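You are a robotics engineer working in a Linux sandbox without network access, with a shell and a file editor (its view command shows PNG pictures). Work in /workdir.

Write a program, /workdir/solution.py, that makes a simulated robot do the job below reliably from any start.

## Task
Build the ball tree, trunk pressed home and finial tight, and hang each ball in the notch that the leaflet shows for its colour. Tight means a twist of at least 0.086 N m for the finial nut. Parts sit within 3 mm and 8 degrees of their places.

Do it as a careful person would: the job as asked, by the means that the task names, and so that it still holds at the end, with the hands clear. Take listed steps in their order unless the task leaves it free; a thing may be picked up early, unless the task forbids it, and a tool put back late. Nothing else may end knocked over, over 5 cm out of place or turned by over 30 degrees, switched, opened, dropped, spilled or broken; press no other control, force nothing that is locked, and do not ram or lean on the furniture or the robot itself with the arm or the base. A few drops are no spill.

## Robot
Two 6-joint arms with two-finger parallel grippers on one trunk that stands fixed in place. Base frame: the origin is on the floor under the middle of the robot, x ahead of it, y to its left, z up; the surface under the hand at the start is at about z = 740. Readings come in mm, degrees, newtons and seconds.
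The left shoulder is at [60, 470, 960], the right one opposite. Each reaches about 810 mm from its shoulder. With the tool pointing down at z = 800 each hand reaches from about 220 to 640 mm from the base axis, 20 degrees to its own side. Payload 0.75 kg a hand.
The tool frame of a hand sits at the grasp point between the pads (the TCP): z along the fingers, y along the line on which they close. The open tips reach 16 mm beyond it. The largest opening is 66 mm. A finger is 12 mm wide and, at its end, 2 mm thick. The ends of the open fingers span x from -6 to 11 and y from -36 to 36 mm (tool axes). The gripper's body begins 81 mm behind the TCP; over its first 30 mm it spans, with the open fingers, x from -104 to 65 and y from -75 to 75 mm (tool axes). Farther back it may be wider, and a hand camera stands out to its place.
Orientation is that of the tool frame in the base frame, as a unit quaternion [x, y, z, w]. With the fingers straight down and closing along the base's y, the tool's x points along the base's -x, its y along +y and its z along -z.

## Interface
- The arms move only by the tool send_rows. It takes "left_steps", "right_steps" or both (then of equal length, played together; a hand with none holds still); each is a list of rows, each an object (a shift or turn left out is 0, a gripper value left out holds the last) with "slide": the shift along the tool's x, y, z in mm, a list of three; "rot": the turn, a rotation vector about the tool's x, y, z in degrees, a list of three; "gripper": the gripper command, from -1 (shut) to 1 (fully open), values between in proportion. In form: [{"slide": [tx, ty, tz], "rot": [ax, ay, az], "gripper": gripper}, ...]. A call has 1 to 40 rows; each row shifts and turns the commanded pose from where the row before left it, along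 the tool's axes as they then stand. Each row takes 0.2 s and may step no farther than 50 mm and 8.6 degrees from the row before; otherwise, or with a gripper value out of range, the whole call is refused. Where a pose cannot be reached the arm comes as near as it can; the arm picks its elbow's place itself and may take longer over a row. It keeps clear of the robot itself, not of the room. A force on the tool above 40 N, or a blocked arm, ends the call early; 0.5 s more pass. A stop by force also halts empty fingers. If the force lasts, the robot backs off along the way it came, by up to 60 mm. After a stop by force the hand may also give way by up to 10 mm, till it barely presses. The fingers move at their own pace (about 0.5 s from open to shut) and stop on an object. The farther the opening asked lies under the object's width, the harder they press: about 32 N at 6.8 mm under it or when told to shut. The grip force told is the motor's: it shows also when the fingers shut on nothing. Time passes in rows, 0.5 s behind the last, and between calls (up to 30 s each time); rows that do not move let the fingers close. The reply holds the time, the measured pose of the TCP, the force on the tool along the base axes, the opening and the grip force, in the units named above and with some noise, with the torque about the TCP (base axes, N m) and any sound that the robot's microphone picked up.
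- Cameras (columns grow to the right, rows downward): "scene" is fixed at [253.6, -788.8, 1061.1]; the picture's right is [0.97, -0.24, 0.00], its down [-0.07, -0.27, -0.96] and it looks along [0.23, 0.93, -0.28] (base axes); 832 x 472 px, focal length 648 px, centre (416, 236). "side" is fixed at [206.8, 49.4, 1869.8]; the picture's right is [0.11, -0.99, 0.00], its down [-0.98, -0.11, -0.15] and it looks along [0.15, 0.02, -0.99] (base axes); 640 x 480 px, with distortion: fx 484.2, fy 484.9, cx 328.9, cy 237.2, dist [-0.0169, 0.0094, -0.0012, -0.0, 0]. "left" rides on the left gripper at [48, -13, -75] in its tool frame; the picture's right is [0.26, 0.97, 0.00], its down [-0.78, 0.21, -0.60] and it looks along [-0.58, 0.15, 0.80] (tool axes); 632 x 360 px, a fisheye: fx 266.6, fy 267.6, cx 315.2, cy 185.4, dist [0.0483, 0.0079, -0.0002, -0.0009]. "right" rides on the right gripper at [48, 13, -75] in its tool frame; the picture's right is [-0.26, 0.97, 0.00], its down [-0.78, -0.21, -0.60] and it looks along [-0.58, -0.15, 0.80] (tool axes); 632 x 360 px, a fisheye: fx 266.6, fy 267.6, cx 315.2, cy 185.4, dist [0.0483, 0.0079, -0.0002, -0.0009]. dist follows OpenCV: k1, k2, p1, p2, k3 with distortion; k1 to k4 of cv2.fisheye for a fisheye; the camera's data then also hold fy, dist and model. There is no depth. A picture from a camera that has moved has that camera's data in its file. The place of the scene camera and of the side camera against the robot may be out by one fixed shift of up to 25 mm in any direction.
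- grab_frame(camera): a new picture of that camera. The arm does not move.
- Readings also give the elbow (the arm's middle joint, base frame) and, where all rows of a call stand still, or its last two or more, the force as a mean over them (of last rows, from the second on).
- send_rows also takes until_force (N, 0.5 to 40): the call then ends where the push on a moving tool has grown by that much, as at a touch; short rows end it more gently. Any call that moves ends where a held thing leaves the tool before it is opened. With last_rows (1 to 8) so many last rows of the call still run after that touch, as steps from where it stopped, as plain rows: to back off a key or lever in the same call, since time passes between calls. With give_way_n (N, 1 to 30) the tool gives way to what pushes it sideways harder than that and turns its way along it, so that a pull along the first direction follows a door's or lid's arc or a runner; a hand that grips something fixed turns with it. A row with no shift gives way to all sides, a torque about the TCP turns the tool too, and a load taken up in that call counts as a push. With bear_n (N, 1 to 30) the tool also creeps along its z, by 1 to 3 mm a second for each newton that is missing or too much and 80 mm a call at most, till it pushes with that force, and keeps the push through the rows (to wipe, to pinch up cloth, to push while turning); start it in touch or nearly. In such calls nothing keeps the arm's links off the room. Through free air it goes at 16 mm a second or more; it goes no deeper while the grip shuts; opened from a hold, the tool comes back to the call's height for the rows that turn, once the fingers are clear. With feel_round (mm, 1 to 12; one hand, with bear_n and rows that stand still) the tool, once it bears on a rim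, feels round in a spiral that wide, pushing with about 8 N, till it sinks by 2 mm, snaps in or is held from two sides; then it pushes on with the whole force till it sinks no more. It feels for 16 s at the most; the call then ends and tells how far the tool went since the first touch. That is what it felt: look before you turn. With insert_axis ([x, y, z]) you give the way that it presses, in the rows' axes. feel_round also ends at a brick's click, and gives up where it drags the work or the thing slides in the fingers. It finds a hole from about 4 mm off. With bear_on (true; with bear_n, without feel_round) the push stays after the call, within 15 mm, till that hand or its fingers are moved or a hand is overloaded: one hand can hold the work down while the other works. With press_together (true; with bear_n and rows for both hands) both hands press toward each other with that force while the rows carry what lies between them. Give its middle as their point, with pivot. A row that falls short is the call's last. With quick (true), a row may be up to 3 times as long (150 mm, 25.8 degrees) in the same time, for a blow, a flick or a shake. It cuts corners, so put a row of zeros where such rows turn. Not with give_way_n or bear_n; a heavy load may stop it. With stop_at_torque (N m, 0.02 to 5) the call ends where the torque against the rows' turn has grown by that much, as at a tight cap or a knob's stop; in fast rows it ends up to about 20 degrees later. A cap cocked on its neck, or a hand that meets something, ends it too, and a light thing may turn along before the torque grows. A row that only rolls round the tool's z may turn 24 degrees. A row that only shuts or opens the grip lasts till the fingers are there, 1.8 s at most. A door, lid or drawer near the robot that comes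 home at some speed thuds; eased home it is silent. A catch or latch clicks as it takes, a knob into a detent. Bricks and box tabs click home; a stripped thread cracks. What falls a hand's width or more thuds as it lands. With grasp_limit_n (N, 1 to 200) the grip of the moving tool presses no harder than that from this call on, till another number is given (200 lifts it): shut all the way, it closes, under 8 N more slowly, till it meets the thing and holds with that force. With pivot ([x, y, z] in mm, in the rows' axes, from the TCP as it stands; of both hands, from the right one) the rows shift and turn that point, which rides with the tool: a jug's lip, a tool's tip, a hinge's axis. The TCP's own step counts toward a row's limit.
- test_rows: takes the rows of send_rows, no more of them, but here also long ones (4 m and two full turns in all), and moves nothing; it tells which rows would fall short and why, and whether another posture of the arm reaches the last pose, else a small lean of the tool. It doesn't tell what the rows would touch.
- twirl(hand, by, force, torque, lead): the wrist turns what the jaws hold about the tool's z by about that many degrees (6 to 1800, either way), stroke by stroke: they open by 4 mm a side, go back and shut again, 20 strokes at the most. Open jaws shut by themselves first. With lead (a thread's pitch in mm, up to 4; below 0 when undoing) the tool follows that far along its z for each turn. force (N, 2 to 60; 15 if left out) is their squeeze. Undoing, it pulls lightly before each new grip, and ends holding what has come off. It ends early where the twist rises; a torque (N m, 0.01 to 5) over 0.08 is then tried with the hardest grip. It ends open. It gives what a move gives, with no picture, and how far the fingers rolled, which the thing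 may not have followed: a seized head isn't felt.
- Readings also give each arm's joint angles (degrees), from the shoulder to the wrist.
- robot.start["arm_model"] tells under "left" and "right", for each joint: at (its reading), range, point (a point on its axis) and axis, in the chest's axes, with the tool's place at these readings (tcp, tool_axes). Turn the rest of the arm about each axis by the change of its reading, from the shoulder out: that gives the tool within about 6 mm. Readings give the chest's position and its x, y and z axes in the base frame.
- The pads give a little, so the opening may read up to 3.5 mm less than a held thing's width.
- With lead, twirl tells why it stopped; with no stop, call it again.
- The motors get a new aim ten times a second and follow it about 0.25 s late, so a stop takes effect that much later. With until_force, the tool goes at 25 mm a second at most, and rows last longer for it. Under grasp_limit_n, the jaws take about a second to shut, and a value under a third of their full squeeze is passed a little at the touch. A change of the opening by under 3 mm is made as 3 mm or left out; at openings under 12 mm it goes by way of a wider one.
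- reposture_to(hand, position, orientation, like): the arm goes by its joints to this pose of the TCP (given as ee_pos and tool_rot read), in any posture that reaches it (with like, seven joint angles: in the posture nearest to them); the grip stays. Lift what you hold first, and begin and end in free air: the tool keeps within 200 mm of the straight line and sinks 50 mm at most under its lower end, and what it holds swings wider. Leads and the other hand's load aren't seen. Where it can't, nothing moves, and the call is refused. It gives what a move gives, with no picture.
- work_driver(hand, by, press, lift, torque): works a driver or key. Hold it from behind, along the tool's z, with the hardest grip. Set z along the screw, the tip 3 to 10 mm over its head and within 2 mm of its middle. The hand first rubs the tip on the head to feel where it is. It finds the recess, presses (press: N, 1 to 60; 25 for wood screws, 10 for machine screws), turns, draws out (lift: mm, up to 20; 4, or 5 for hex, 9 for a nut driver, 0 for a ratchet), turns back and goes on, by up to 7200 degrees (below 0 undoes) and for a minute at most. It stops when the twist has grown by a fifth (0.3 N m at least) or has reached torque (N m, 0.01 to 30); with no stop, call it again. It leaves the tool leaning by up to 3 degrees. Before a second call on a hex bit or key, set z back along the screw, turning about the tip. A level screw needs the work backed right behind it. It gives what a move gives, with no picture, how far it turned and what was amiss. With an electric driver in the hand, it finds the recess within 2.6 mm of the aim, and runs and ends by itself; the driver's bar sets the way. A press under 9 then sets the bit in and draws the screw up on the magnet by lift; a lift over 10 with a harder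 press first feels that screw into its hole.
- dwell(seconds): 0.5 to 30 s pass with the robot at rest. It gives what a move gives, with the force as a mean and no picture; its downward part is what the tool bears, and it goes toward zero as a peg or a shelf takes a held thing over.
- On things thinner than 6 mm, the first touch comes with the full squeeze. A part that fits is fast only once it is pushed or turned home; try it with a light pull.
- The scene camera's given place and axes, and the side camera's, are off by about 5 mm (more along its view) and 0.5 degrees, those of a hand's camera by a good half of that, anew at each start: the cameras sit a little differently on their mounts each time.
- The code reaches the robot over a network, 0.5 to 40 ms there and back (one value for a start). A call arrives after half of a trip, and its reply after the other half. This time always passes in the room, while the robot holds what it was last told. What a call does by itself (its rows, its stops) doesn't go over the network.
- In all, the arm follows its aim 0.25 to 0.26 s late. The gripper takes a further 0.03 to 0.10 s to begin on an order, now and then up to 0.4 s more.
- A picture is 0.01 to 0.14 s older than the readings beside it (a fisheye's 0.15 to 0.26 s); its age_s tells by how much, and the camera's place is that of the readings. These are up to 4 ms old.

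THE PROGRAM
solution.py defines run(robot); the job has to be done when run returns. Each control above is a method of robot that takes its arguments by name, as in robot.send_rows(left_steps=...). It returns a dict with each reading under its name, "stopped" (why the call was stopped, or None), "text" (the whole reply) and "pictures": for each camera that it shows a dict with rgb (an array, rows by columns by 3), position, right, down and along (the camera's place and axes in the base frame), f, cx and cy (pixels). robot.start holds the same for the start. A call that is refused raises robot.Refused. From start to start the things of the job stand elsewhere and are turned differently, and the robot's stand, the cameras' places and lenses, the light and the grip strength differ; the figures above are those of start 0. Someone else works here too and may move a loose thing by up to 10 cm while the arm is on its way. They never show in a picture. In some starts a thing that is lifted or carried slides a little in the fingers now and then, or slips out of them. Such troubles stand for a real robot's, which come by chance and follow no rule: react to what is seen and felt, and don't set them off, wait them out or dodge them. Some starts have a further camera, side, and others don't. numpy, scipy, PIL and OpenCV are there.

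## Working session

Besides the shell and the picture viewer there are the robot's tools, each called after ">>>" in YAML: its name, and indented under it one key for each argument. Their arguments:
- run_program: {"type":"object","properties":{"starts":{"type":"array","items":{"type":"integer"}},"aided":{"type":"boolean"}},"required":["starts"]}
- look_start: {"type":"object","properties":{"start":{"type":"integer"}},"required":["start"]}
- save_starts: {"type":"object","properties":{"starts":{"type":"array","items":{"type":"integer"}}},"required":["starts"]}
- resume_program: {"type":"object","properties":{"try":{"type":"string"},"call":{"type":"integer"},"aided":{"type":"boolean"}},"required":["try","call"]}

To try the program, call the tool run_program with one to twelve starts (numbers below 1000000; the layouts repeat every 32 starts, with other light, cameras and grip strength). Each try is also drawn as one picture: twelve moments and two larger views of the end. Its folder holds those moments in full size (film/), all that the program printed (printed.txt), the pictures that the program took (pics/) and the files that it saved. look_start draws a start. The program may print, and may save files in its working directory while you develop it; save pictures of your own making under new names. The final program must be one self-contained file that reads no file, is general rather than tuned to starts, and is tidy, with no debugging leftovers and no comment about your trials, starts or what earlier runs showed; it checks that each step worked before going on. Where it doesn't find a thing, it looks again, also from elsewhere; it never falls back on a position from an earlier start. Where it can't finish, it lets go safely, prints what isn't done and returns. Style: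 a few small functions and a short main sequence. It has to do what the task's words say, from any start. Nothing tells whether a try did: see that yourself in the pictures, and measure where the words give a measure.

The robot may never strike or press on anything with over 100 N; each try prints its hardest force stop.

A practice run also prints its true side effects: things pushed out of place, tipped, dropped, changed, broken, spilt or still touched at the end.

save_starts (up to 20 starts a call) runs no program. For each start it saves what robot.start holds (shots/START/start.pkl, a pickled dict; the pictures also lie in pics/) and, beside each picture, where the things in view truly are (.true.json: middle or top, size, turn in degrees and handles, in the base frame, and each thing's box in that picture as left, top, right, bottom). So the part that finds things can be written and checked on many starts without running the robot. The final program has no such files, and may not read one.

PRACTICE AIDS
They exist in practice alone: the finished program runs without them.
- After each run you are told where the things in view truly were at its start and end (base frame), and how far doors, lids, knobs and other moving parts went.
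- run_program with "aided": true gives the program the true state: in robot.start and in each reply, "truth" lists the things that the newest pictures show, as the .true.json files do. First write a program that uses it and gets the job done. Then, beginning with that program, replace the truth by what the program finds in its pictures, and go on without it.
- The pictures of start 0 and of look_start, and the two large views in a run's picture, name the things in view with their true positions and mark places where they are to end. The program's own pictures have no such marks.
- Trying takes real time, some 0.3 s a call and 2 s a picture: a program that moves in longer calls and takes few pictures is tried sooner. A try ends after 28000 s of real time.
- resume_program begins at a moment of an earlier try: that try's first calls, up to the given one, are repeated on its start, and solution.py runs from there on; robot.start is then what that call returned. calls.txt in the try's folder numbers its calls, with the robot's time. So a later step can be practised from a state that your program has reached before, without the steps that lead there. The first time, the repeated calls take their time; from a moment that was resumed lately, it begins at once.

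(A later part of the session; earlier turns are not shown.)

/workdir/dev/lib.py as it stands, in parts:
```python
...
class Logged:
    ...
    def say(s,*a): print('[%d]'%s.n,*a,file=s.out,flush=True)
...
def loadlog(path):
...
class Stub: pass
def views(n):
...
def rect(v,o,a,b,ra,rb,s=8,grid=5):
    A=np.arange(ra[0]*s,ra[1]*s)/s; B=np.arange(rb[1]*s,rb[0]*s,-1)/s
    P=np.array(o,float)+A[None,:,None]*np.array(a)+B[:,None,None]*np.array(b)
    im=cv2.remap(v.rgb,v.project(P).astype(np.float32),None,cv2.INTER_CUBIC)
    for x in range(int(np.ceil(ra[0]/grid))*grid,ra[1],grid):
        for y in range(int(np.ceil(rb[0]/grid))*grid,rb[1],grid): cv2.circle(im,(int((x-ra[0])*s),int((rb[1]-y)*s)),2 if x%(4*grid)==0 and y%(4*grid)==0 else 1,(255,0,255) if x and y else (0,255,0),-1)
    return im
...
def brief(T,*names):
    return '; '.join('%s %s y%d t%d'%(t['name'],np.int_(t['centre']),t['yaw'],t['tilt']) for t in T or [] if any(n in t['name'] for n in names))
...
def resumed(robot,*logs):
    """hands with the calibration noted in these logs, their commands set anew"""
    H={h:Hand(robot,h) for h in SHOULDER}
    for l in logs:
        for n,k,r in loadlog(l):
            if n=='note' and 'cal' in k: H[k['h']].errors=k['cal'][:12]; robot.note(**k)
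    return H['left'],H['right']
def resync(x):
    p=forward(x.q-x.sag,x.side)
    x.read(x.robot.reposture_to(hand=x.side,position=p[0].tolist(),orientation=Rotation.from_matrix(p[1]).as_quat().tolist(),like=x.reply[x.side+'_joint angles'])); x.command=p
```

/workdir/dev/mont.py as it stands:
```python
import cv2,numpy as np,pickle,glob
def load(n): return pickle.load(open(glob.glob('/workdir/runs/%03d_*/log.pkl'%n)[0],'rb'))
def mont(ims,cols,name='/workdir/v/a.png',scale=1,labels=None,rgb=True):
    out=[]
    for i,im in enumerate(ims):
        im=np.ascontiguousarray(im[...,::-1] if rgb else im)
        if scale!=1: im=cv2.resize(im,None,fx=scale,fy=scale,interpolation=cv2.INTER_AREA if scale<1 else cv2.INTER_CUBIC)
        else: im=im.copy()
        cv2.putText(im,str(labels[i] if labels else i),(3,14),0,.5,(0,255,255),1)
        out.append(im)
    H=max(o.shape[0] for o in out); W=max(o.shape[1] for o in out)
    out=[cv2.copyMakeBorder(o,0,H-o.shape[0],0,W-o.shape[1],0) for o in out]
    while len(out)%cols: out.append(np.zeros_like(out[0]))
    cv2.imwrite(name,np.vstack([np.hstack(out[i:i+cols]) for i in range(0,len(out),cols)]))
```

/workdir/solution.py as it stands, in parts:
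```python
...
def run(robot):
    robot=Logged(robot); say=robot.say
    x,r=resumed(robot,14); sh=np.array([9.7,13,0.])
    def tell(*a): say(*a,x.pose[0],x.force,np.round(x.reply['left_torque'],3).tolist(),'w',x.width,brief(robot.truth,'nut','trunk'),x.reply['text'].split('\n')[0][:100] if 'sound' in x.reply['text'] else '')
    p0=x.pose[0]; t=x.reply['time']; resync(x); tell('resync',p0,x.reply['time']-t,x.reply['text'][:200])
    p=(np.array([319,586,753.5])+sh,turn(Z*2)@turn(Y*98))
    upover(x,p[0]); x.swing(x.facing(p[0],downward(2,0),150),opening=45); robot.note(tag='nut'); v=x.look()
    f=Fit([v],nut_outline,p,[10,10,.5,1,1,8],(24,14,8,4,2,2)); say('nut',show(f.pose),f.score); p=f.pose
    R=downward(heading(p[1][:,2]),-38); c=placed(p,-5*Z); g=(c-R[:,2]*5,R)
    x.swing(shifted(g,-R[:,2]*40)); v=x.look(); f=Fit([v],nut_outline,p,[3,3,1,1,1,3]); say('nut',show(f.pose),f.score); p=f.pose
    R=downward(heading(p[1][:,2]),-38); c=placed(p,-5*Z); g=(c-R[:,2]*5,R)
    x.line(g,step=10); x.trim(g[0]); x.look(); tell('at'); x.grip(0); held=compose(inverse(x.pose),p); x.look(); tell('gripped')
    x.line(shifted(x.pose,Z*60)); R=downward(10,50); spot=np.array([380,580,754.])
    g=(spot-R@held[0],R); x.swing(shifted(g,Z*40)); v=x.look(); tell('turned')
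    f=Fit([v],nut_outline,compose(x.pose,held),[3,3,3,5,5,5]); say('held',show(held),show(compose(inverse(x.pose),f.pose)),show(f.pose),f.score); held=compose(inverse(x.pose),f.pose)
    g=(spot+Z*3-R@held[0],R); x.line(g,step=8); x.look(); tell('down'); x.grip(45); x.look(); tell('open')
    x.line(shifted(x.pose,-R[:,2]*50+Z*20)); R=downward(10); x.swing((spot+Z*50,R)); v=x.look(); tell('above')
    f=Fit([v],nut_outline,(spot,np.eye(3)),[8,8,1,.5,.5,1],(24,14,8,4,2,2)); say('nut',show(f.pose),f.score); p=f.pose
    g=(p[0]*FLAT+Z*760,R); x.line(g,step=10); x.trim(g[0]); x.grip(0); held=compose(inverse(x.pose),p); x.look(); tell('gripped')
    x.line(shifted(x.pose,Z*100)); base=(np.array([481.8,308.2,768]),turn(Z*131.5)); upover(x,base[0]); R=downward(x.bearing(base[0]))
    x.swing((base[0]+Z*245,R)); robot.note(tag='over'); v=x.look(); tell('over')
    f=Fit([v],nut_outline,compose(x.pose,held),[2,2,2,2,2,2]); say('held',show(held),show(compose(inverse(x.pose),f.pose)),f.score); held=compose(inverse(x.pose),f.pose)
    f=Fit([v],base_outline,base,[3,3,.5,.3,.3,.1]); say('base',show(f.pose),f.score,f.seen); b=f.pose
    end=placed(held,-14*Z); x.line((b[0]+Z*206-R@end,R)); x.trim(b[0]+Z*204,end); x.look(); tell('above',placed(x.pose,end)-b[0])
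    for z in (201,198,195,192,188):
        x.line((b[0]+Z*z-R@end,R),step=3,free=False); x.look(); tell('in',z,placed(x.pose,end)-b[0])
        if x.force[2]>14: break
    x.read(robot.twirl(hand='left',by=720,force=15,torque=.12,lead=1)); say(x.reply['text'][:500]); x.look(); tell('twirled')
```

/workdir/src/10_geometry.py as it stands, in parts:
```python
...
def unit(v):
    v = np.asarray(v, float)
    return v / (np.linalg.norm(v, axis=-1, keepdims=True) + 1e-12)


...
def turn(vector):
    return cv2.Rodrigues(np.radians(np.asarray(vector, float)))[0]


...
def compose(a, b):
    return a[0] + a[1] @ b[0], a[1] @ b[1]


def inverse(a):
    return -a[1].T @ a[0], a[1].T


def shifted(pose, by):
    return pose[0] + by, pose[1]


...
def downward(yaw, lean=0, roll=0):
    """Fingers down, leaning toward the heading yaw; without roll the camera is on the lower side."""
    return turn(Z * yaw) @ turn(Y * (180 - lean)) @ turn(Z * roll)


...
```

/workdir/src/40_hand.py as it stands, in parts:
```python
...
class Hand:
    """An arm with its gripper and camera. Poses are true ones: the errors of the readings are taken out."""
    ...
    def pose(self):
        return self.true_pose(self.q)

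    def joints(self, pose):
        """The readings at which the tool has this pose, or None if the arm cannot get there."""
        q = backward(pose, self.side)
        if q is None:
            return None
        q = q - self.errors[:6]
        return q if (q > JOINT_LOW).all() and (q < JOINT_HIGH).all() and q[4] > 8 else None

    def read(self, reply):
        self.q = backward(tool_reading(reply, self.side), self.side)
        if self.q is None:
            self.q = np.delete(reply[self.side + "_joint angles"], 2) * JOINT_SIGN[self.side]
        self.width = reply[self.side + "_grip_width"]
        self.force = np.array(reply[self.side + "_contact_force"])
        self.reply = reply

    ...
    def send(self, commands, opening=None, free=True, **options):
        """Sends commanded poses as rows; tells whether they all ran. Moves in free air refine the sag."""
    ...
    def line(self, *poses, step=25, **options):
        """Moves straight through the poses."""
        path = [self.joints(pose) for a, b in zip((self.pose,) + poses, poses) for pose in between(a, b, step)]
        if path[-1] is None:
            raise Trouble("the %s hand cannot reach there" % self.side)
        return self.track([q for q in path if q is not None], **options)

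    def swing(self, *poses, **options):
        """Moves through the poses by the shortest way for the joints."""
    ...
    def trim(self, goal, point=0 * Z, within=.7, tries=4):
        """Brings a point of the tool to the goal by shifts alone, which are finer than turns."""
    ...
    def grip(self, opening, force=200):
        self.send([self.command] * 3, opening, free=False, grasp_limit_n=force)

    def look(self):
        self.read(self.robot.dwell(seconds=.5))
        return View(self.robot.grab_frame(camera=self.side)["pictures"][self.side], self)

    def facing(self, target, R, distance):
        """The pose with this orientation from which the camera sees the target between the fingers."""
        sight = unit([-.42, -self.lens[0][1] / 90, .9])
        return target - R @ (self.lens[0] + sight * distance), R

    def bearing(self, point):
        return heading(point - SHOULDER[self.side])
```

```bash
cd /workdir; cat runs/015_start4/out.txt | cut -c1-330; cat > dev/c1.py <<'E'
from lib import *
L=loadlog(15); rb=Stub(); rb.start=L[0][2]; x=Hand(rb,'left')
for z in (760,880,980):
  for r in (200,250,300,350,400,450,500,550,600,650,700):
    p=SHOULDER['left']*FLAT+[r,0,z]
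    a=[l for l in range(-90,91,5) if x.joints((p,downward(0,l))) is not None]
    b=[l for l in range(0,91,5) if x.joints((p,downward(90,l))) is not None]
    print(z,r,(a[0],a[-1]) if a else None,(b[0],b[-1]) if b else None,end=' | ')
  print()
E
cd dev; python c1.py
```

```text
[1] resync [ 481.2  307.7 1011.3] 1.1000000000000227 time: 275.8
left_ee_pos: [470.7, 295.3, 1009.0]
left_tool_rot: [0.426, 0.904, -0.037, -0.013]
left_contact_force: [0.0, -0.3, 1.5]
left_torque: [-0.01, -0.02, -0.01]
left_grip_width: 60.4
left_grasp_f [ 481.2  307.5 1008. ] [ 0.  -0.3  1.5] [-0.01, -0.02, -0.01] w 60.4 tree trunk [472 295 858] y130 t0; finial nut [319 586 753] y2 t98 
[5] nut [317.2 595.4 753.7] yaw -177.0 z [82.3  3.  -7.1] 0.9767441860465116
[8] nut [317.3 595.4 753. ] yaw -176.8 z [82.3  3.3 -6.9] 0.9166666666666666
[13] at [315.2 595.3 757.4] [ 2.1  0.3 -2.6] [0.0, -0.04, -0.02] w 45.5 tree trunk [472 295 858] y130 t0; finial nut [319 586 753] y2 t98; trunk block [449 605 753] y-116 t0 
[16] gripped [315.  595.2 757.6] [ 2.2  1.  -0.6] [0.01, -0.01, -0.03] w 25.4 tree trunk [472 295 858] y130 t0; finial nut [319 586 754] y-13 t98; trunk block [449 605 753] y-116 t0 
760 200 (-90, 5) (0, 40) | 760 250 (-85, 10) (0, 55) | 760 300 (-75, 10) (0, 80) | 760 350 (-65, 15) (0, 90) | 760 400 (-50, 20) (0, 85) | 760 450 (-35, 25) (0, 75) | 760 500 (-25, 25) (0, 65) | 760 550 (-10, 30) (0, 45) | 760 600 (5, 35) None | 760 650 (20, 40) None | 760 700 (40, 45) None | 
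880 200 (-85, 35) (0, 80) | 880 250 (-75, 35) (0, 90) | 880 300 (-65, 30) (0, 90) | 880 350 (-55, 30) (0, 90) | 880 400 (-45, 35) (0, 90) | 880 450 (-35, 35) (0, 90) | 880 500 (-25, 40) (0, 90) | 880 550 (-10, 40) (0, 70) | 880 600 (5, 45) None | 880 650 (20, 50) None | 880 700 (35, 55) None | 
980 200 (-60, 60) (0, 90) | 980 250 (-55, 60) (0, 90) | 980 300 (-50, 50) (0, 90) | 980 350 (-40, 50) (0, 90) | 980 400 (-35, 50) (0, 90) | 980 450 (-25, 50) (0, 90) | 980 500 (-15, 50) (0, 90) | 980 550 (0, 50) (0, 90) | 980 600 (15, 55) None | 980 650 (25, 55) None | 980 700 (40, 60) None | 
```

```bash
cd /workdir; python - <<'E'
s=open('solution.py').read()
a=s.index("    p0=x.pose[0]"); b=s.index("    g=(spot-R@held[0],R)")
s=s[:a]+"""    resync(x); p=(np.array([317.3,595.4,753.]),turn(Z*-13)@turn(Y*98)); held=compose(inverse((np.array([315,595.2,757.6]),downward(2,-38))),p)
    R=downward(-70,50); spot=np.array([340,560,754.])
"""+s[b:]
open('solution.py','w').write(s)
E
```

```text
(no output)
```

>>> resume_program:
  try: "015_start4"
  call: 17
  aided: true

```text
start 4: the program ran to its end; ended at 86 s after 48 calls; force stops 0; side effects: none; picture: runs/016_start4/film.png
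truly, at the start (base frame, mm): tree base middle [509.0, 309.0, 754.0], turned -49.0 degrees; notched arm middle [487.0, 457.0, 747.0], turned -2.0 degrees; green bead middle [293.0, 377.0, 756.0], turned 79.0 degrees; red ball middle [405.0, 101.0, 782.0], turned -171.0 degrees; red ball middle [481.0, 123.0, 782.0], turned -135.0 degrees; cream ball middle [625.0, -36.0, 759.0], turned 89.0 degrees; cream ball middle [360.0, -141.0, 782.0], turned -32.0 degrees; notched arm middle [516.0, 507.0, 747.0], turned 2.0 degrees; green bead middle [374.0, 739.0, 756.0], turned -16.0 degrees; blue ball middle [538.0, -118.0, 782.0], turned -157.0 degrees; blue ball middle [564.0, 158.0, 782.0], turned 103.0 degrees; yellow ball middle [464.0, -114.0, 782.0], turned -57.0 degrees; yellow ball middle [386.0, -46.0, 791.0], turned 0.0 degrees; tree trunk middle [453.0, 606.0, 856.0], turned -116.0 degrees; finial nut middle [319.0, 586.0, 753.0], turned 2.0 degrees; ball board middle [420.0, -10.0, 750.0], turned -90.0 degrees
truly, at the end (base frame, mm): tree base middle [509.0, 309.0, 754.0], turned -49.0 degrees; notched arm middle [487.0, 457.0, 747.0], turned -2.0 degrees; green bead middle [293.0, 377.0, 756.0], turned 79.0 degrees; red ball middle [405.0, 101.0, 782.0], turned -171.0 degrees; red ball middle [481.0, 123.0, 782.0], turned -135.0 degrees; cream ball middle [625.0, -36.0, 759.0], turned 89.0 degrees; cream ball middle [360.0, -141.0, 782.0], turned -32.0 degrees; notched arm middle [516.0, 507.0, 747.0], turned 2.0 degrees; green bead middle [374.0, 739.0, 756.0], turned -16.0 degrees; blue ball middle [538.0, -118.0, 782.0], turned -157.0 degrees; blue ball middle [564.0, 158.0, 782.0], turned 103.0 degrees; yellow ball middle [464.0, -114.0, 782.0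], turned -57.0 degrees; yellow ball middle [386.0, -46.0, 791.0], turned 0.0 degrees; tree trunk middle [453.0, 606.0, 856.0], turned -116.0 degrees; finial nut middle [319.0, 590.0, 753.0], turned 60.0 degrees; trunk block middle [453.0, 606.0, 753.0], turned -116.0 degrees
```

```bash
cd /workdir; cat runs/016_start4/out.txt | cut -c1-250 | head -8; head -3 runs/016_start4/calls.txt;  head -3 runs/015_start4/calls.txt; wc -l runs/01[56]_start4/calls.txt
```

```text
[4] turned [334.7 561.7 786. ] [1.4 1.  2. ] [0.1, 0.06, 0.01] w 66.0 tree trunk [453 606 856] y-116 t0; finial nut [319 586 753] y2 t98; trunk block [453 606 753] y-116 t0 
[4] held [-4.6  0.1  2.2] yaw 175.9 z [-57.1 -14.9 -28.6] [-3.9  0.7  1.7] yaw 173.5 z [-60.3 -14.6 -25.2] [336.7 558.4 787.9] yaw -67.1 z [ -8.1 -17.2  70.9] 0.11747595630114592
[7] down [336.5 563.9 756.3] [-6.8 -1.3 10.8] [0.11, -0.09, 0.17] w 65.3 tree trunk [453 606 856] y-116 t0; finial nut [319 586 753] y2 t98; trunk block [453 606 753] y-116 t0 
[10] open [337.  564.  756.4] [-5.5  0.  12.3] [-0.01, 0.18, 0.07] w 46.2 tree trunk [453 606 856] y-116 t0; finial nut [319 586 753] y2 t98; trunk block [453 606 753] y-116 t0 
[14] above [338.4 558.5 803.5] [ 3.9  1.8 -2.3] [-0.03, 0.07, -0.01] w 45.5 tree trunk [453 606 856] y-116 t0; finial nut [319 588 753] y50 t98; trunk block [453 606 753] y-116 t0 
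[14] nut [340. 560. 754.] yaw 0.0 z [ 0.  0. 90.] 0.0
[21] gripped [339.8 560.1 760.3] [ 2.4  0.7 -3. ] [0.0, 0.01, -0.03] w 0.0 tree trunk [453 606 856] y-116 t0; finial nut [319 590 753] y60 t98; trunk block [453 606 753] y-116 t0 
[26] over [ 481.6  308.3 1009.6] [-6.1  2.  -2.4] [-0.03, 0.03, 0.05] w 0.0 tree trunk [453 606 856] y-116 t0; finial nut [319 590 753] y60 t98 
1 3.8 s send_rows
2 5.4 s send_rows
3 6.4 s dwell
1 3.8 s send_rows
2 5.4 s send_rows
3 6.4 s dwell
 222 runs/015_start4/calls.txt
  65 runs/016_start4/calls.txt
 287 total
```

>>> resume_program:
  try: "015_start4"
  call: 222
  aided: true

```text
start 4: the program ran to its end; ended at 414 s after 52 calls; force stops 0; side effects: none; picture: runs/017_start4/film.png
truly, at the start (base frame, mm): tree base middle [509.0, 309.0, 754.0], turned -49.0 degrees; notched arm middle [487.0, 457.0, 747.0], turned -2.0 degrees; green bead middle [293.0, 377.0, 756.0], turned 79.0 degrees; red ball middle [405.0, 101.0, 782.0], turned -171.0 degrees; red ball middle [481.0, 123.0, 782.0], turned -135.0 degrees; cream ball middle [625.0, -36.0, 759.0], turned 89.0 degrees; cream ball middle [360.0, -141.0, 782.0], turned -32.0 degrees; notched arm middle [516.0, 507.0, 747.0], turned 2.0 degrees; green bead middle [374.0, 739.0, 756.0], turned -16.0 degrees; blue ball middle [538.0, -118.0, 782.0], turned -157.0 degrees; blue ball middle [564.0, 158.0, 782.0], turned 103.0 degrees; yellow ball middle [464.0, -114.0, 782.0], turned -57.0 degrees; yellow ball middle [386.0, -46.0, 791.0], turned 0.0 degrees; tree trunk middle [453.0, 606.0, 856.0], turned -116.0 degrees; finial nut middle [319.0, 586.0, 753.0], turned 2.0 degrees; ball board middle [420.0, -10.0, 750.0], turned -90.0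 degrees
truly, at the end (base frame, mm): tree base middle [473.0, 295.0, 754.0], turned -49.0 degrees; notched arm middle [473.0, 295.0, 871.0], turned -51.0 degrees; green bead middle [473.0, 295.0, 894.0], turned 41.0 degrees; red ball middle [405.0, 101.0, 782.0], turned -171.0 degrees; red ball middle [481.0, 123.0, 782.0], turned -135.0 degrees; cream ball middle [625.0, -36.0, 759.0], turned 89.0 degrees; cream ball middle [360.0, -141.0, 782.0], turned -32.0 degrees; notched arm middle [472.0, 295.0, 917.0], turned 40.0 degrees; green bead middle [472.0, 295.0, 940.0], turned -141.0 degrees; blue ball middle [538.0, -118.0, 782.0], turned -157.0 degrees; blue ball middle [564.0, 158.0, 782.0], turned 103.0 degrees; yellow ball middle [464.0, -114.0, 782.0], turned -57.0 degrees; yellow ball middle [386.0, -46.0, 791.0], turned 0.0 degrees; tree trunk middle [473.0, 295.0, 858.0], turned 130.0 degrees; finial nut middle [473.0, 295.0, 978.0], turned -70.0 degrees; ball board middle [420.0, -10.0, 750.0], turned -90.0 degrees
```

```bash
cd /workdir; cat runs/017_start4/out.txt | cut -c1-230 | grep -v '^left\|^right'
```

```text
[4] turned [335.3 562.7 789. ] [1.6 1.3 0. ] [-0.13, 0.06, -0.01] w 25.4 tree trunk [472 295 858] y130 t0; finial nut [335 548 796] y111 t8; trunk block [449 605 753] y-116 t0 
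[4] held [-4.6  0.1  2.2] yaw 175.9 z [-57.1 -14.9 -28.6] [-4.9  0.6  1.9] yaw 176.9 z [-56.3 -12.7 -30.7] [337.5 558.6 791.6] yaw -68.2 z [ -8.4 -11.9  75.4] 0.12724156563098615
[7] down [334.9 563.2 756.3] [-7.5 -1.6 16.8] [0.11, -0.03, 0.05] w 25.4 tree trunk [472 295 858] y130 t0; finial nut [334 549 763] y111 t8; trunk block [449 605 753] y-116 t0 
[10] open [332.2 562.2 756.2] [-11.7  -1.1  18.5] [0.13, -0.12, 0.1] w 43.6 tree trunk [472 295 858] y130 t0; finial nut [334 550 757] y109 t0; trunk block [449 605 753] y-116 t0 
[14] above [340.9 559.4 803.1] [ 3.6  2.9 -1.9] [-0.07, 0.07, -0.02] w 45.5 tree trunk [472 295 858] y130 t0; finial nut [334 550 757] y109 t0; trunk block [449 605 753] y-116 t0 
[14] nut [336.5 559.7 753.4] yaw -0.0 z [-0.5 -0.  89.5] 1.0
[22] gripped [337.1 562.  760.1] [-4.8 -0.8  1.6] [-0.01, -0.06, -0.02] w 25.4 tree trunk [472 295 858] y130 t0; finial nut [335 552 758] y109 t1; trunk block [449 605 753] y-116 t0 
[27] over [ 482.2  309.9 1010.7] [-6.8  2.  -2.3] [-0.07, -0.03, 0.05] w 25.4 tree trunk [472 295 858] y130 t0; finial nut [ 473  296 1009] y78 t1; trunk block [449 605 753] y-116 t0 
[27] held [ 0.7 -2.1  6.8] yaw -170.2 z [  1.5   0.1 -88.5] [ 0.2 -1.1  6.9] yaw -170.2 z [  0.7   0.1 -89.3] 0.24482513609386625
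[27] base [482.  308.3 767.8] yaw 131.5 z [-0.  0. 90.] 0.4884404027184775 0.8958333333333334
[34] above [  0.3   0.4 203.7] [482.8 309.8 992.4] [-6.3  3.4 -2. ] [0.03, -0.06, -0.09] w 25.4 tree trunk [472 295 858] y130 t0; finial nut [473 296 990] y78 t1; trunk block [449 605 753] y-116 t0 
[37] in 201 [  0.7  -0.1 200.6] [483.1 309.2 989.3] [ 7.5 -2.7  1. ] [0.05, 0.05, 0.03] w 25.4 tree trunk [472 295 858] y130 t0; finial nut [474 295 987] y78 t1; trunk block [449 605 753] y-116 t0 
[40] in 198 [  0.3  -0.  197.5] [482.6 309.3 986.2] [ 1.7 -0.3 -0.4] [-0.02, -0.12, -0.02] w 25.4 tree trunk [472 295 858] y130 t0; finial nut [473 296 984] y78 t1; trunk block [449 605 753] y-116 t0 
[43] in 195 [  0.2  -0.  196.9] [482.5 309.3 985.6] [ 0.9 -0.3  5.3] [-0.01, 0.15, -0.05] w 25.4 tree trunk [472 295 858] y130 t0; finial nut [473 295 983] y78 t1; trunk block [449 605 753] y-116 t0 
[46] in 192 [ -0.5  -0.6 193. ] [481.9 308.7 981.7] [-0.2  0.5  7. ] [0.04, 0.18, -0.03] w 25.4 tree trunk [472 295 858] y130 t0; finial nut [473 295 979] y78 t0; trunk block [449 605 753] y-116 t0 
[49] in 188 [ -0.2  -0.7 192.8] [482.  308.7 981.5] [ 0.3  0.5 12.2] [0.13, 0.16, -0.06] w 25.4 tree trunk [472 295 858] y130 t0; finial nut [473 295 979] y78 t0 
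[50] time: 413.0
ri
[52] twirled [481.  308.3 978.2] [-2.9  1.  -1.6] [0.02, -0.08, 0.01] w 60.1 tree trunk [473 295 858] y130 t0; finial nut [473 295 978] y-70 t0 
```

```bash
cd /workdir; cat > dev/c2.py <<'E'
from lib import *
L=loadlog(17)
for n,k,r in L:
    if n=='twirl': print(r['text'][-900:]); print([k for k in r])
V=views(17)
def cr(v): return cv2.resize(v.rgb[60:300,180:460],None,fx=1.5,fy=1.5,interpolation=cv2.INTER_CUBIC)
mont([cr(V[i]) for i in (0,1,3,4,5,6,10,11,-1)],3)
E
cd dev; python c2.py
```

```text
time: 413.0
left_ee_pos: [470.6, 296.1, 979.3]
left_tool_rot: [0.995, 0.087, -0.035, 0.026]
left_contact_force: [-2.4, 0.5, -1.6]
left_mean force: [-2.02, 0.72, -1.31]
left_torque: [0.03, -0.12, 0.05]
left_grip_width: 60.1
left_grasp_force: 0.2
left_joint angles: [21.0, 19.7, 0.0, 78.7, 4.5, 83.9, -149.7]
left_elbow: [207.0, 413.8, 1221.9]
right_ee_pos: [296.4, -450.8, 1048.8]
right_tool_rot: [0.003, 1.0, 0.009, 0.0]
right_contact_force: [-0.8, 0.1, 0.2]
right_mean force: [0.03, -0.15, -0.24]
right_torque: [0.01, -0.05, 0.01]
right_grip_width: 66.0
right_grasp_force: 0.0
right_joint angles: [3.8, -23.1, 0.0, 115.2, 1.0, 87.8, 4.0]
right_elbow: [-3.1, -474.3, 1259.1]
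chest position: [-0.1, 0.1, 960.1]
chest axes: [[1.0, 0.0, 0.0], [0.0, 1.0, 0.0], [0.0, 0.0, 1.0]]
fingers rolled: 510.0
strokes: 7
['stopped', 'text', 'time', 'left_ee_pos', 'left_tool_rot', 'left_contact_force', 'left_mean force', 'left_torque', 'left_grip_width', 'left_grasp_force', 'left_joint angles', 'left_elbow', 'right_ee_pos', 'right_tool_rot', 'right_contact_force', 'right_mean force', 'right_torque', 'right_grip_width', 'right_grasp_force', 'right_joint angles', 'right_elbow', 'chest position', 'chest axes', 'fingers rolled', 'strokes', 'truth', 'pictures']
```

View /workdir/v/a.png

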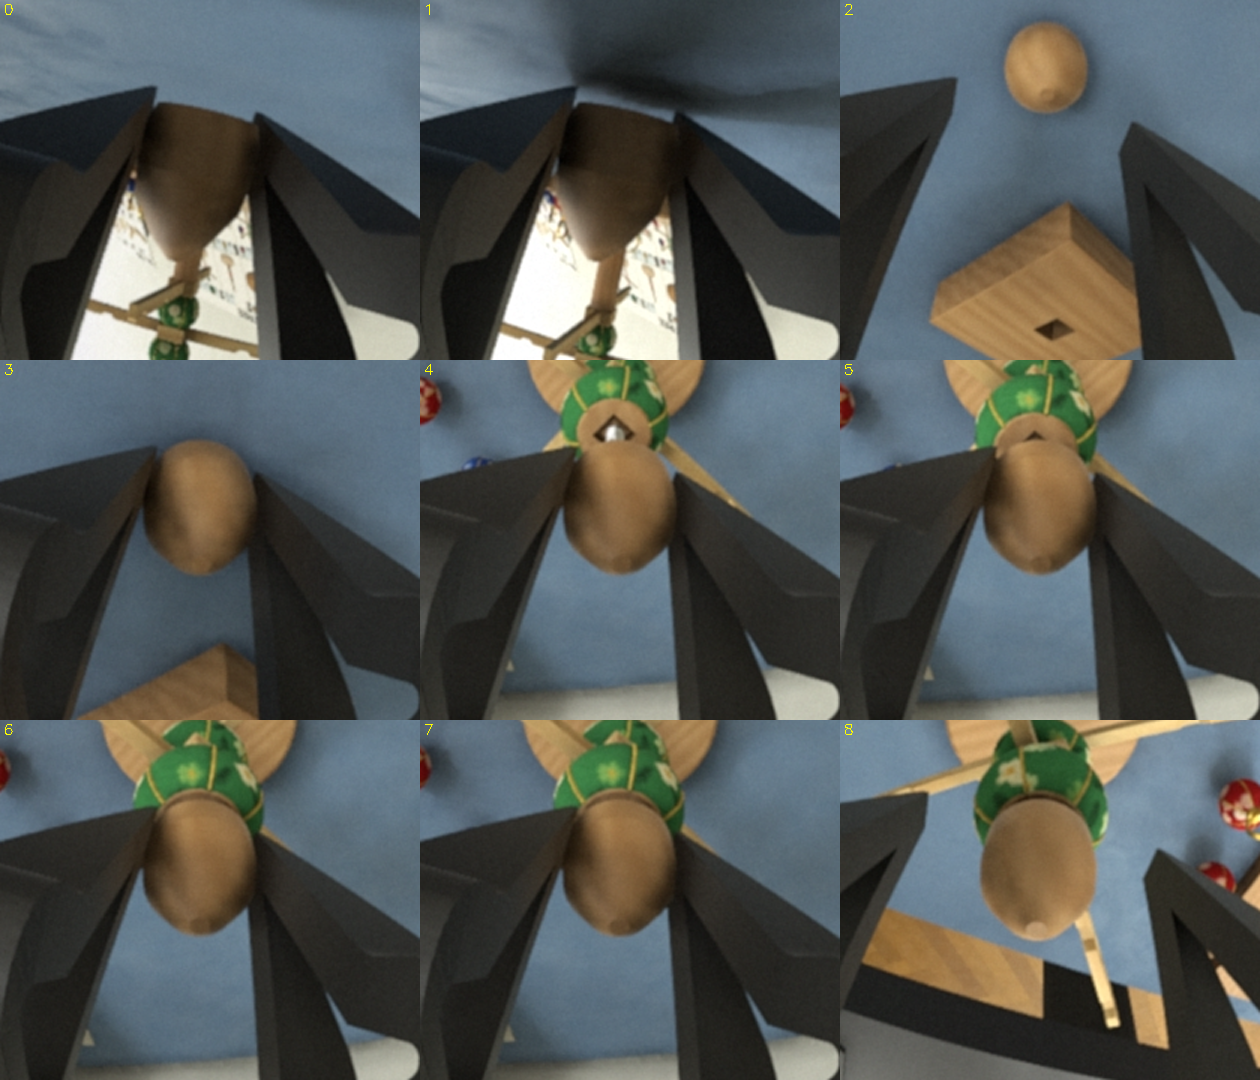

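```bash
cd /workdir/dev; python -c "
from lib import *
for n,k,r in loadlog(17):
    if n=='twirl': print(repr(r['stopped'])); print(r['text'][:200])
"; cat ../runs/017_start4/printed.txt | head; tail -3 ../runs/017_start4/calls.txt
```

```text
None
time: 413.0
left_ee_pos: [470.6, 296.1, 979.3]
left_tool_rot: [0.995, 0.087, -0.035, 0.026]
left_contact_force: [-2.4, 0.5, -1.6]
left_mean force: [-2.02, 0.72, -1.31]
left_torque: [0.03, -0.12, 0.05]
272 413.0 s twirl
273 414.0 s dwell
274 414.0 s grab_frame
```

```bash
cd /workdir; tail -5 runs/017_start4/calls.txt | head -3; cat > solution.py <<'E'
import sys; sys.path.insert(0,'/workdir/dev')
from lib import *
def run(robot):
    robot=Logged(robot); say=robot.say
    x,r=resumed(robot,14)
    def tell(*a): say(*a,x.pose[0],x.force,np.round(x.reply['left_torque'],3).tolist(),'w',x.width,brief(robot.truth,'nut','trunk','notched'))
    for i in range(7):
        t=time.time(); x.read(robot.twirl(hand='left',by=1800,force=15,torque=.12,lead=1)); q=x.reply
        say(q['time'],time.time()-t,{k:v for k,v in q.items() if k[:4] not in('left','righ','ches','text','trut','pict')},[l for l in q['text'].split('\n') if l[:4] not in ('left','righ','ches')]); x.look(); tell('twirled')
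        if q['stopped']: break
E
```

```text
270 350.9 s dwell
271 350.9 s grab_frame
272 413.0 s twirl
```

>>> resume_program:
  try: "017_start4"
  call: 274
  aided: true

```text
start 4: the program ran to its end; ended at 477 s after 3 calls; force stops 0; side effects: none; picture: runs/018_start4/film.png
truly, at the start (base frame, mm): tree base middle [509.0, 309.0, 754.0], turned -49.0 degrees; notched arm middle [487.0, 457.0, 747.0], turned -2.0 degrees; green bead middle [293.0, 377.0, 756.0], turned 79.0 degrees; red ball middle [405.0, 101.0, 782.0], turned -171.0 degrees; red ball middle [481.0, 123.0, 782.0], turned -135.0 degrees; cream ball middle [625.0, -36.0, 759.0], turned 89.0 degrees; cream ball middle [360.0, -141.0, 782.0], turned -32.0 degrees; notched arm middle [516.0, 507.0, 747.0], turned 2.0 degrees; green bead middle [374.0, 739.0, 756.0], turned -16.0 degrees; blue ball middle [538.0, -118.0, 782.0], turned -157.0 degrees; blue ball middle [564.0, 158.0, 782.0], turned 103.0 degrees; yellow ball middle [464.0, -114.0, 782.0], turned -57.0 degrees; yellow ball middle [386.0, -46.0, 791.0], turned 0.0 degrees; tree trunk middle [453.0, 606.0, 856.0], turned -116.0 degrees; finial nut middle [319.0, 586.0, 753.0], turned 2.0 degrees; ball board middle [420.0, -10.0, 750.0], turned -90.0 degrees
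truly, at the end (base frame, mm): tree base middle [472.0, 295.0, 754.0], turned -49.0 degrees; notched arm middle [473.0, 295.0, 871.0], turned -51.0 degrees; green bead middle [473.0, 295.0, 894.0], turned 40.0 degrees; red ball middle [405.0, 101.0, 782.0], turned -171.0 degrees; red ball middle [481.0, 123.0, 782.0], turned -135.0 degrees; cream ball middle [625.0, -36.0, 759.0], turned 89.0 degrees; cream ball middle [360.0, -141.0, 782.0], turned -32.0 degrees; notched arm middle [472.0, 295.0, 917.0], turned 39.0 degrees; green bead middle [473.0, 295.0, 940.0], turned -140.0 degrees; blue ball middle [538.0, -118.0, 782.0], turned -157.0 degrees; blue ball middle [564.0, 158.0, 782.0], turned 103.0 degrees; yellow ball middle [464.0, -114.0, 782.0], turned -57.0 degrees; yellow ball middle [386.0, -46.0, 791.0], turned 0.0 degrees; tree trunk middle [472.0, 295.0, 858.0], turned 130.0 degrees; finial nut middle [472.0, 295.0, 978.0], turned -134.0 degrees; trunk block middle [449.0, 605.0, 753.0], turned -116.0 degrees
```

```bash
cd /workdir; cat runs/018_start4/out.txt | cut -c1-400
```

```text
[1] STOP the twist at the wrist rose to the torque asked for
[1] 476.2 35.593076944351196 {'stopped': 'the twist at the wrist rose to the torque asked for', 'time': 476.2, 'fingers rolled': 64.0, 'strokes': 2} ['time: 476.2', 'fingers rolled: 64.0', 'strokes: 2', 'stopped: the twist at the wrist rose to the torque asked for']
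[3] twirled [480.2 309.8 971.5] [-1.7  0.7 -0.1] [-0.01, -0.07, -0.04] w 66.0 notched arm [473 295 871] y-51 t0; notched arm [472 295 917] y39 t0; tree trunk [472 295 858] y130 t0; finial nut [472 295 978] y-134 t0; trunk block [449 605 753] y-116 t0
```

```bash
cd /workdir; ls runs/018_start4/film; python -c "
import cv2
a=cv2.imread('runs/018_start4/film.png'); print(a.shape)
h=a.shape[0]; cv2.imwrite('v/a.png',a[int(h*.6):])
"
```

```text
00_295s.png
01_315s.png
02_315s.png
03_332s.png
04_332s.png
05_350s.png
06_350s.png
07_413s.png
08_413s.png
09_476s.png
10_476s.png
11_477s.png
(1000, 1280, 3)
```

View /workdir/v/a.png

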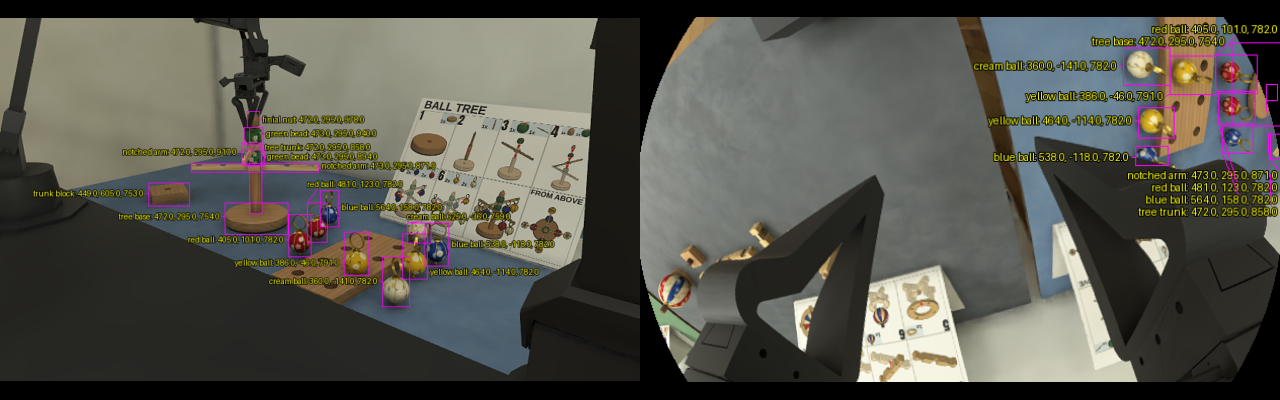

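```bash
cd /workdir; cat > solution.py <<'E'
import sys; sys.path.insert(0,'/workdir/dev')
from lib import *
def run(robot):
    robot=Logged(robot); say=robot.say
    x,r=resumed(robot,14)
    def tell(*a): say(*a,x.pose[0],x.force,np.round(x.reply['left_torque'],3).tolist(),'w',x.width,brief(robot.truth,'nut','trunk'))
    c=np.array([482,308.3,958]); tell('start',x.q)
    x.line(shifted(x.pose,Z*60)); resync(x); tell('up',x.q)
    x.swing((c+Z*80,downward(-20)),x.facing(c+Z*30,downward(-100,40),190),x.facing(c,downward(-100,62),150)); x.look(); tell('side')
    x.swing(x.facing(c+Z*30,downward(-100,40),190),(c+Z*80,downward(-20))); x.line((c+Z*22,downward(-20))); x.trim(c+Z*22); tell('at')
    for tq in (.12,.2):
        t=time.time(); x.read(robot.twirl(hand='left',by=360,force=15,torque=tq,lead=1)); q=x.reply
        say(q['time'],time.time()-t,[l for l in q['text'].split('\n') if l[:4] not in ('left','righ','ches')]); x.look(); tell('twirled')
    x.line(shifted(x.pose,Z*60)); resync(x)
    x.swing((c+Z*80,downward(-20)),x.facing(c+Z*30,downward(-100,40),190),x.facing(c,downward(-100,62),150)); x.look(); tell('side')
E
```

```text
(no output)
```

>>> resume_program:
  try: "018_start4"
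  call: 277
  aided: true

```text
start 4: the program ran to its end; ended at 577 s after 22 calls; force stops 0; side effects: none; picture: runs/019_start4/film.png
truly, at the start (base frame, mm): tree base middle [509.0, 309.0, 754.0], turned -49.0 degrees; notched arm middle [487.0, 457.0, 747.0], turned -2.0 degrees; green bead middle [293.0, 377.0, 756.0], turned 79.0 degrees; red ball middle [405.0, 101.0, 782.0], turned -171.0 degrees; red ball middle [481.0, 123.0, 782.0], turned -135.0 degrees; cream ball middle [625.0, -36.0, 759.0], turned 89.0 degrees; cream ball middle [360.0, -141.0, 782.0], turned -32.0 degrees; notched arm middle [516.0, 507.0, 747.0], turned 2.0 degrees; green bead middle [374.0, 739.0, 756.0], turned -16.0 degrees; blue ball middle [538.0, -118.0, 782.0], turned -157.0 degrees; blue ball middle [564.0, 158.0, 782.0], turned 103.0 degrees; yellow ball middle [464.0, -114.0, 782.0], turned -57.0 degrees; yellow ball middle [386.0, -46.0, 791.0], turned 0.0 degrees; tree trunk middle [453.0, 606.0, 856.0], turned -116.0 degrees; finial nut middle [319.0, 586.0, 753.0], turned 2.0 degrees; ball board middle [420.0, -10.0, 750.0], turned -90.0 degrees
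truly, at the end (base frame, mm): tree base middle [473.0, 295.0, 754.0], turned -49.0 degrees; notched arm middle [473.0, 295.0, 871.0], turned -51.0 degrees; green bead middle [473.0, 295.0, 894.0], turned 40.0 degrees; red ball middle [405.0, 101.0, 782.0], turned -171.0 degrees; red ball middle [481.0, 123.0, 782.0], turned -135.0 degrees; cream ball middle [625.0, -36.0, 759.0], turned 89.0 degrees; cream ball middle [360.0, -141.0, 782.0], turned -32.0 degrees; notched arm middle [473.0, 295.0, 917.0], turned 39.0 degrees; green bead middle [473.0, 295.0, 940.0], turned -140.0 degrees; blue ball middle [538.0, -118.0, 782.0], turned -157.0 degrees; blue ball middle [564.0, 158.0, 782.0], turned 103.0 degrees; yellow ball middle [464.0, -114.0, 782.0], turned -57.0 degrees; yellow ball middle [386.0, -46.0, 791.0], turned 0.0 degrees; tree trunk middle [473.0, 295.0, 858.0], turned 130.0 degrees; finial nut middle [473.0, 295.0, 976.0], turned -110.0 degrees; trunk block middle [449.0, 605.0, 753.0], turned -116.0 degrees
```

```bash
cd /workdir; cat runs/019_start4/out.txt | cut -c1-300; cd dev; python -c "
from lib import *
V=views(19); c=np.array([482,308.3,958]); out=[]
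for v in (V[0],V[-1]):
    d=unit((c-v.eye)*FLAT); out.append(rect(v,c*FLAT,np.cross(d,Z),Z,(-35,35),(900,1005),s=7))
mont(out,2)
"
```

```text
[0] start [-21.1  19.3  80.7  -3.8  81.8  32. ] [480.4 309.7 971.5] [-2.   0.7 -1. ] [0.01, -0.08, -0.07] w 66.0 tree trunk [472 295 858] y130 t0; finial nut [472 295 978] y-134 t0; trunk block [449 605 753] y-116 t0
[2] up [-21.2  18.8  70.9  -3.7  92.9  31.8] [ 480.   309.9 1026.6] [-0.5  0.1  1.5] [-0.03, -0.03, -0.02] w 66.0 tree trunk [472 295 858] y130 t0; finial nut [472 295 978] y-134 t0; trunk block [449 605 753] y-116 t0
[5] side [484.  369.1 964.8] [ 0.8 -0.2  1.6] [0.03, 0.12, -0.05] w 66.0 tree trunk [472 295 858] y130 t0; finial nut [472 295 978] y-134 t0; trunk block [449 605 753] y-116 t0
[10] at [482.1 307.9 979.9] [-5.2  1.9 -2.1] [-0.04, -0.07, -0.06] w 66.0 tree trunk [472 295 858] y130 t0; finial nut [472 295 978] y-134 t0
[11] STOP the twist at the wrist rose to the torque asked for
[11] 532.3 28.013011693954468 ['time: 532.3', 'fingers rolled: 333.0', 'strokes: 5', 'stopped: the twist at the wrist rose to the torque asked for']
[13] twirled [482.1 309.  978.6] [-1.8  0.4 -0.2] [0.0, -0.09, -0.05] w 41.2 tree trunk [473 295 858] y130 t0; finial nut [473 295 977] y-107 t0; trunk block [449 605 753] y-116 t0
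[14] 561.8 24.560458421707153 ['time: 561.8', 'fingers rolled: 360.0', 'strokes: 3']
[16] twirled [481.8 308.9 977.7] [-1.5  0.8 -1. ] [-0.05, -0.06, 0.09] w 40.9 tree trunk [473 295 858] y130 t0; finial nut [473 295 976] y-110 t0; trunk block [449 605 753] y-116 t0
[22] side [486.7 369.4 980.8] [ 0.9 -0.5  2.7] [0.04, 0.13, -0.04] w 40.9 tree trunk [473 295 858] y130 t0; finial nut [473 295 976] y-110 t0; trunk block [449 605 753] y-116 t0
```

View /workdir/v/a.png

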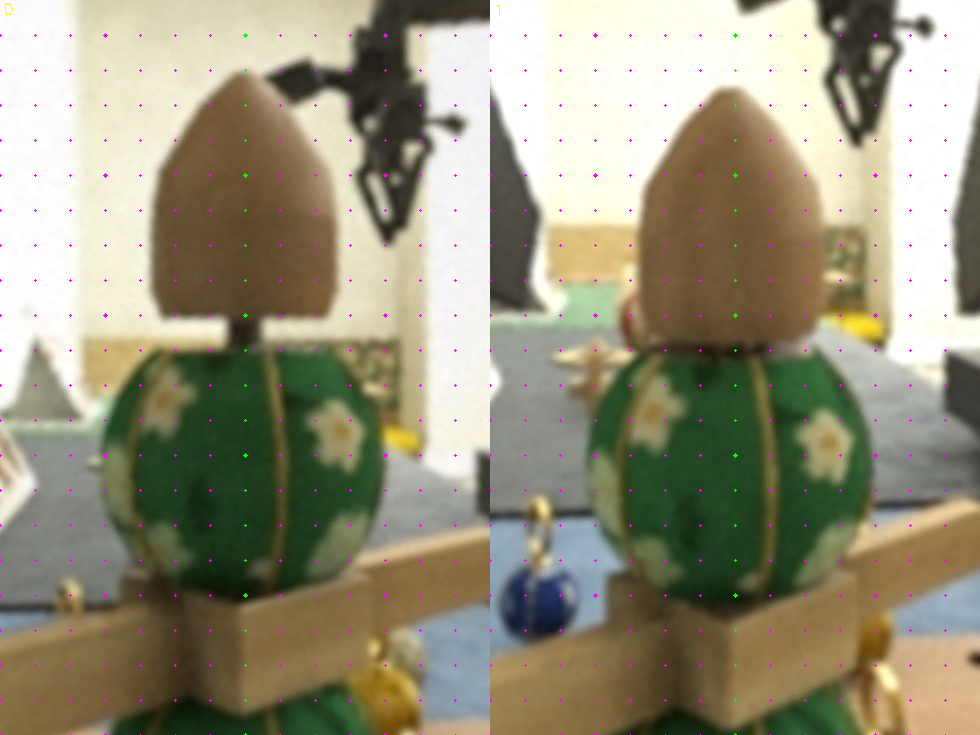

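```bash
cd /workdir; cat > solution.py <<'E'
import sys; sys.path.insert(0,'/workdir/dev')
from lib import *
def run(robot):
    robot=Logged(robot); say=robot.say
    x,r=resumed(robot,14)
    def tell(*a): say(*a,x.pose[0],x.force,'w',x.width,brief(robot.truth,'nut','trunk'))
    c=np.array([482,308.3,958]); resync(x); az=x.bearing(c)
    x.swing(x.facing(c+Z*30,downward(-100,40),190),(c+Z*80,downward(az)),(c+Z*60,downward(az,0,-140))); x.look()
    for stroke in range(5):
        g=(c+Z*20,downward(az,0,-140)); x.line(g); x.trim(g[0]); x.grip(0); tell('grip',x.q[5]); T=[]
        for i in range(12):
            x.send([(x.command[0],x.command[1]@turn(Z*24))],free=False); T.append(round(x.reply['left_torque'][2],2))
            if i%3==2: x.look(); tell(T[-3:],[l for l in x.reply['text'].split('\n') if l[:4] not in ('left','righ','ches','time')])
        x.grip(45); x.send([(x.command[0],x.command[1]@turn(-Z*a)) for a in (96,192,288)],free=False)
E
```

```text
(no output)
```

>>> resume_program:
  try: "019_start4"
  call: 299
  aided: true

```text
start 4: the program ran to its end; ended at 750 s after 138 calls; force stops 0; side effects: bt finial is still touched; picture: runs/020_start4/film.png
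truly, at the start (base frame, mm): tree base middle [509.0, 309.0, 754.0], turned -49.0 degrees; notched arm middle [487.0, 457.0, 747.0], turned -2.0 degrees; green bead middle [293.0, 377.0, 756.0], turned 79.0 degrees; red ball middle [405.0, 101.0, 782.0], turned -171.0 degrees; red ball middle [481.0, 123.0, 782.0], turned -135.0 degrees; cream ball middle [625.0, -36.0, 759.0], turned 89.0 degrees; cream ball middle [360.0, -141.0, 782.0], turned -32.0 degrees; notched arm middle [516.0, 507.0, 747.0], turned 2.0 degrees; green bead middle [374.0, 739.0, 756.0], turned -16.0 degrees; blue ball middle [538.0, -118.0, 782.0], turned -157.0 degrees; blue ball middle [564.0, 158.0, 782.0], turned 103.0 degrees; yellow ball middle [464.0, -114.0, 782.0], turned -57.0 degrees; yellow ball middle [386.0, -46.0, 791.0], turned 0.0 degrees; tree trunk middle [453.0, 606.0, 856.0], turned -116.0 degrees; finial nut middle [319.0, 586.0, 753.0], turned 2.0 degrees; ball board middle [420.0, -10.0, 750.0], turned -90.0 degrees
truly, at the end (base frame, mm): tree base middle [460.0, 289.0, 754.0], turned -120.0 degrees; notched arm middle [460.0, 289.0, 871.0], turned -121.0 degrees; green bead middle [460.0, 289.0, 894.0], turned -30.0 degrees; red ball middle [405.0, 101.0, 782.0], turned -171.0 degrees; red ball middle [481.0, 123.0, 782.0], turned -135.0 degrees; cream ball middle [625.0, -36.0, 759.0], turned 89.0 degrees; cream ball middle [360.0, -141.0, 782.0], turned -32.0 degrees; notched arm middle [460.0, 289.0, 917.0], turned -31.0 degrees; green bead middle [460.0, 289.0, 940.0], turned 149.0 degrees; blue ball middle [538.0, -118.0, 782.0], turned -157.0 degrees; blue ball middle [564.0, 158.0, 782.0], turned 103.0 degrees; yellow ball middle [464.0, -114.0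, 782.0], turned -57.0 degrees; yellow ball middle [386.0, -46.0, 791.0], turned 0.0 degrees; tree trunk middle [460.0, 289.0, 858.0], turned 60.0 degrees; finial nut middle [460.0, 289.0, 973.0], turned -29.0 degrees; ball board middle [420.0, -10.0, 750.0], turned -90.0 degrees
```

```bash
cd /workdir; cat runs/020_start4/out.txt | sed 's/; trunk block.*//;s/tree trunk//;s/finial nut//' | cut -c1-200
```

```text
[11] grip -139.66730714641204 [482.8 307.4 977.6] [-3.1  1.9 -0.5] w 25.4  [473 295 858] y130 t0;  [473 295 976] y-110 t0
[16] [0.1, 0.1, 0.07] [] [482.1 307.4 977.5] [-3.1  1.2 -0.1] w 25.4  [473 295 858] y130 t0;  [473 294 976] y178 t0
[21] [0.13, 0.08, 0.13] [] [481.9 308.4 977.6] [-5.5  2.1  0. ] w 25.4  [473 295 858] y130 t0;  [473 295 976] y105 t0
[26] [0.05, 0.06, 0.09] [] [483.2 308.3 977.2] [-0.1  0.2  0.8] w 25.4  [473 294 858] y130 t0;  [473 294 976] y33 t0
[31] [0.06, 0.1, 0.09] [] [483.4 307.7 977.1] [0.9 0.4 2. ] w 25.4  [473 294 858] y130 t0;  [473 294 975] y-40 t0
[36] grip -139.27015779914248 [481.8 308.5 978. ] [ 3.  -2.8  0.4] w 25.7  [473 294 858] y130 t0;  [473 294 975] y-40 t0
[41] [0.06, 0.1, 0.05] [] [481.7 308.4 977.8] [ 1.3 -1.1  0.6] w 25.7  [472 294 858] y130 t0;  [472 294 975] y-112 t0
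[46] [0.08, 0.06, 0.06] [] [481.5 308.1 977.7] [ 1.9 -2.2 -0.8] w 25.7  [472 294 858] y130 t0;  [472 295 975] y176 t0
[51] [0.04, 0.09, 0.09] [] [481.2 308.  977.4] [ 5.  -3.9  0.3] w 25.7  [472 294 858] y130 t0;  [472 294 975] y104 t0
[56] [0.07, 0.1, 0.07] [] [481.  308.2 977.2] [ 1.9 -2.4  0.1] w 25.7  [472 294 858] y130 t0;  [472 294 974] y32 t0
[61] grip -139.3685296979768 [481.8 308.2 978.2] [-6.2  3.  -0.4] w 25.7  [472 294 858] y130 t0;  [473 294 974] y32 t0
[66] [0.08, 0.07, 0.09] [] [482.2 307.8 977.9] [-1.6  2.6  1.3] w 25.7  [472 294 858] y130 t0;  [473 294 974] y-39 t0
[71] [0.06, 0.06, 0.07] [] [482.  307.8 977.8] [-3.8  1.1  0. ] w 25.7  [472 294 858] y130 t0;  [473 294 974] y-110 t0
[76] [0.08, 0.07, 0.08] [] [482.3 307.4 977.4] [-3.6  2.2  0.5] w 25.4  [473 294 858] y130 t0;  [473 294 974] y178 t0
[81] [0.09, 0.03, 0.1] [] [482.4 307.2 977.2] [-2.   1.5 -0.7] w 25.4  [473 294 858] y130 t0;  [473 293 974] y106 t0
[88] grip -139.87898401860366 [481.7 308.5 977.9] [ 6.  -3.3  1.8] w 25.7  [473 294 858] y130 t0;  [473 294 974] y106 t0
[93] [0.14, 0.21, 0.33] [] [481.3 309.4 977.8] [ 3.3 -0.9 -0.1] w 25.7  [471 295 858] y127 t0;  [471 295 973] y43 t0
[98] [0.4, 0.26, 0.1] [] [481.9 313.5 977.8] [ 1.8  0.4 -2.4] w 22.8  [481 296 858] y114 t0;  [481 296 973] y26 t0
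[99] STOP stopped in row 3 (left hand): the held thing left the tool; the commanded pose is now the measured one
[103] [-0.02, 0.08, 0.06] [] [482.  322.4 979.5] [-2.1  4.2  0.7] w 0.0  [482 292 860] y114 t2;  [483 288 976] y26 t2
[108] [0.11, 0.06, 0.07] [] [484.8 323.8 979.7] [0.2 2.7 0.5] w 0.0  [480 293 859] y114 t2;  [478 290 975] y26 t2
[116] grip -139.27808394731886 [482.8 310.4 978.6] [3.8 0.9 0.3] w 25.4  [479 295 860] y113 t2;  [475 294 976] y25 t2
[121] [0.18, 0.24, 0.15] [] [478.6 305.  975.9] [-0.7 -0.4  0.3] w 25.7  [464 285 858] y71 t0;  [464 285 973] y-18 t0
[123] STOP stopped in row 3 (left hand): the held thing left the tool; the commanded pose is now the measured one
[126] [0.08, -0.03, 0.09] [] [482.6 304.8 980.2] [ 1.6 -1.1 -0.7] w 0.0  [453 293 860] y58 t3;  [449 296 976] y-31 t3
[131] [0.13, 0.06, 0.07] [] [480.8 299.6 980.9] [ 3.6 -4.2  1.4] w 0.0  [456 297 862] y58 t4;  [454 305 977] y-31 t4
[136] [0.08, 0.1, 0.12] [] [480.  297.1 981.7] [-0.4 -2.3  1.2] w 0.0  [457 295 860] y59 t2;  [456 299 976] y-30 t2
```

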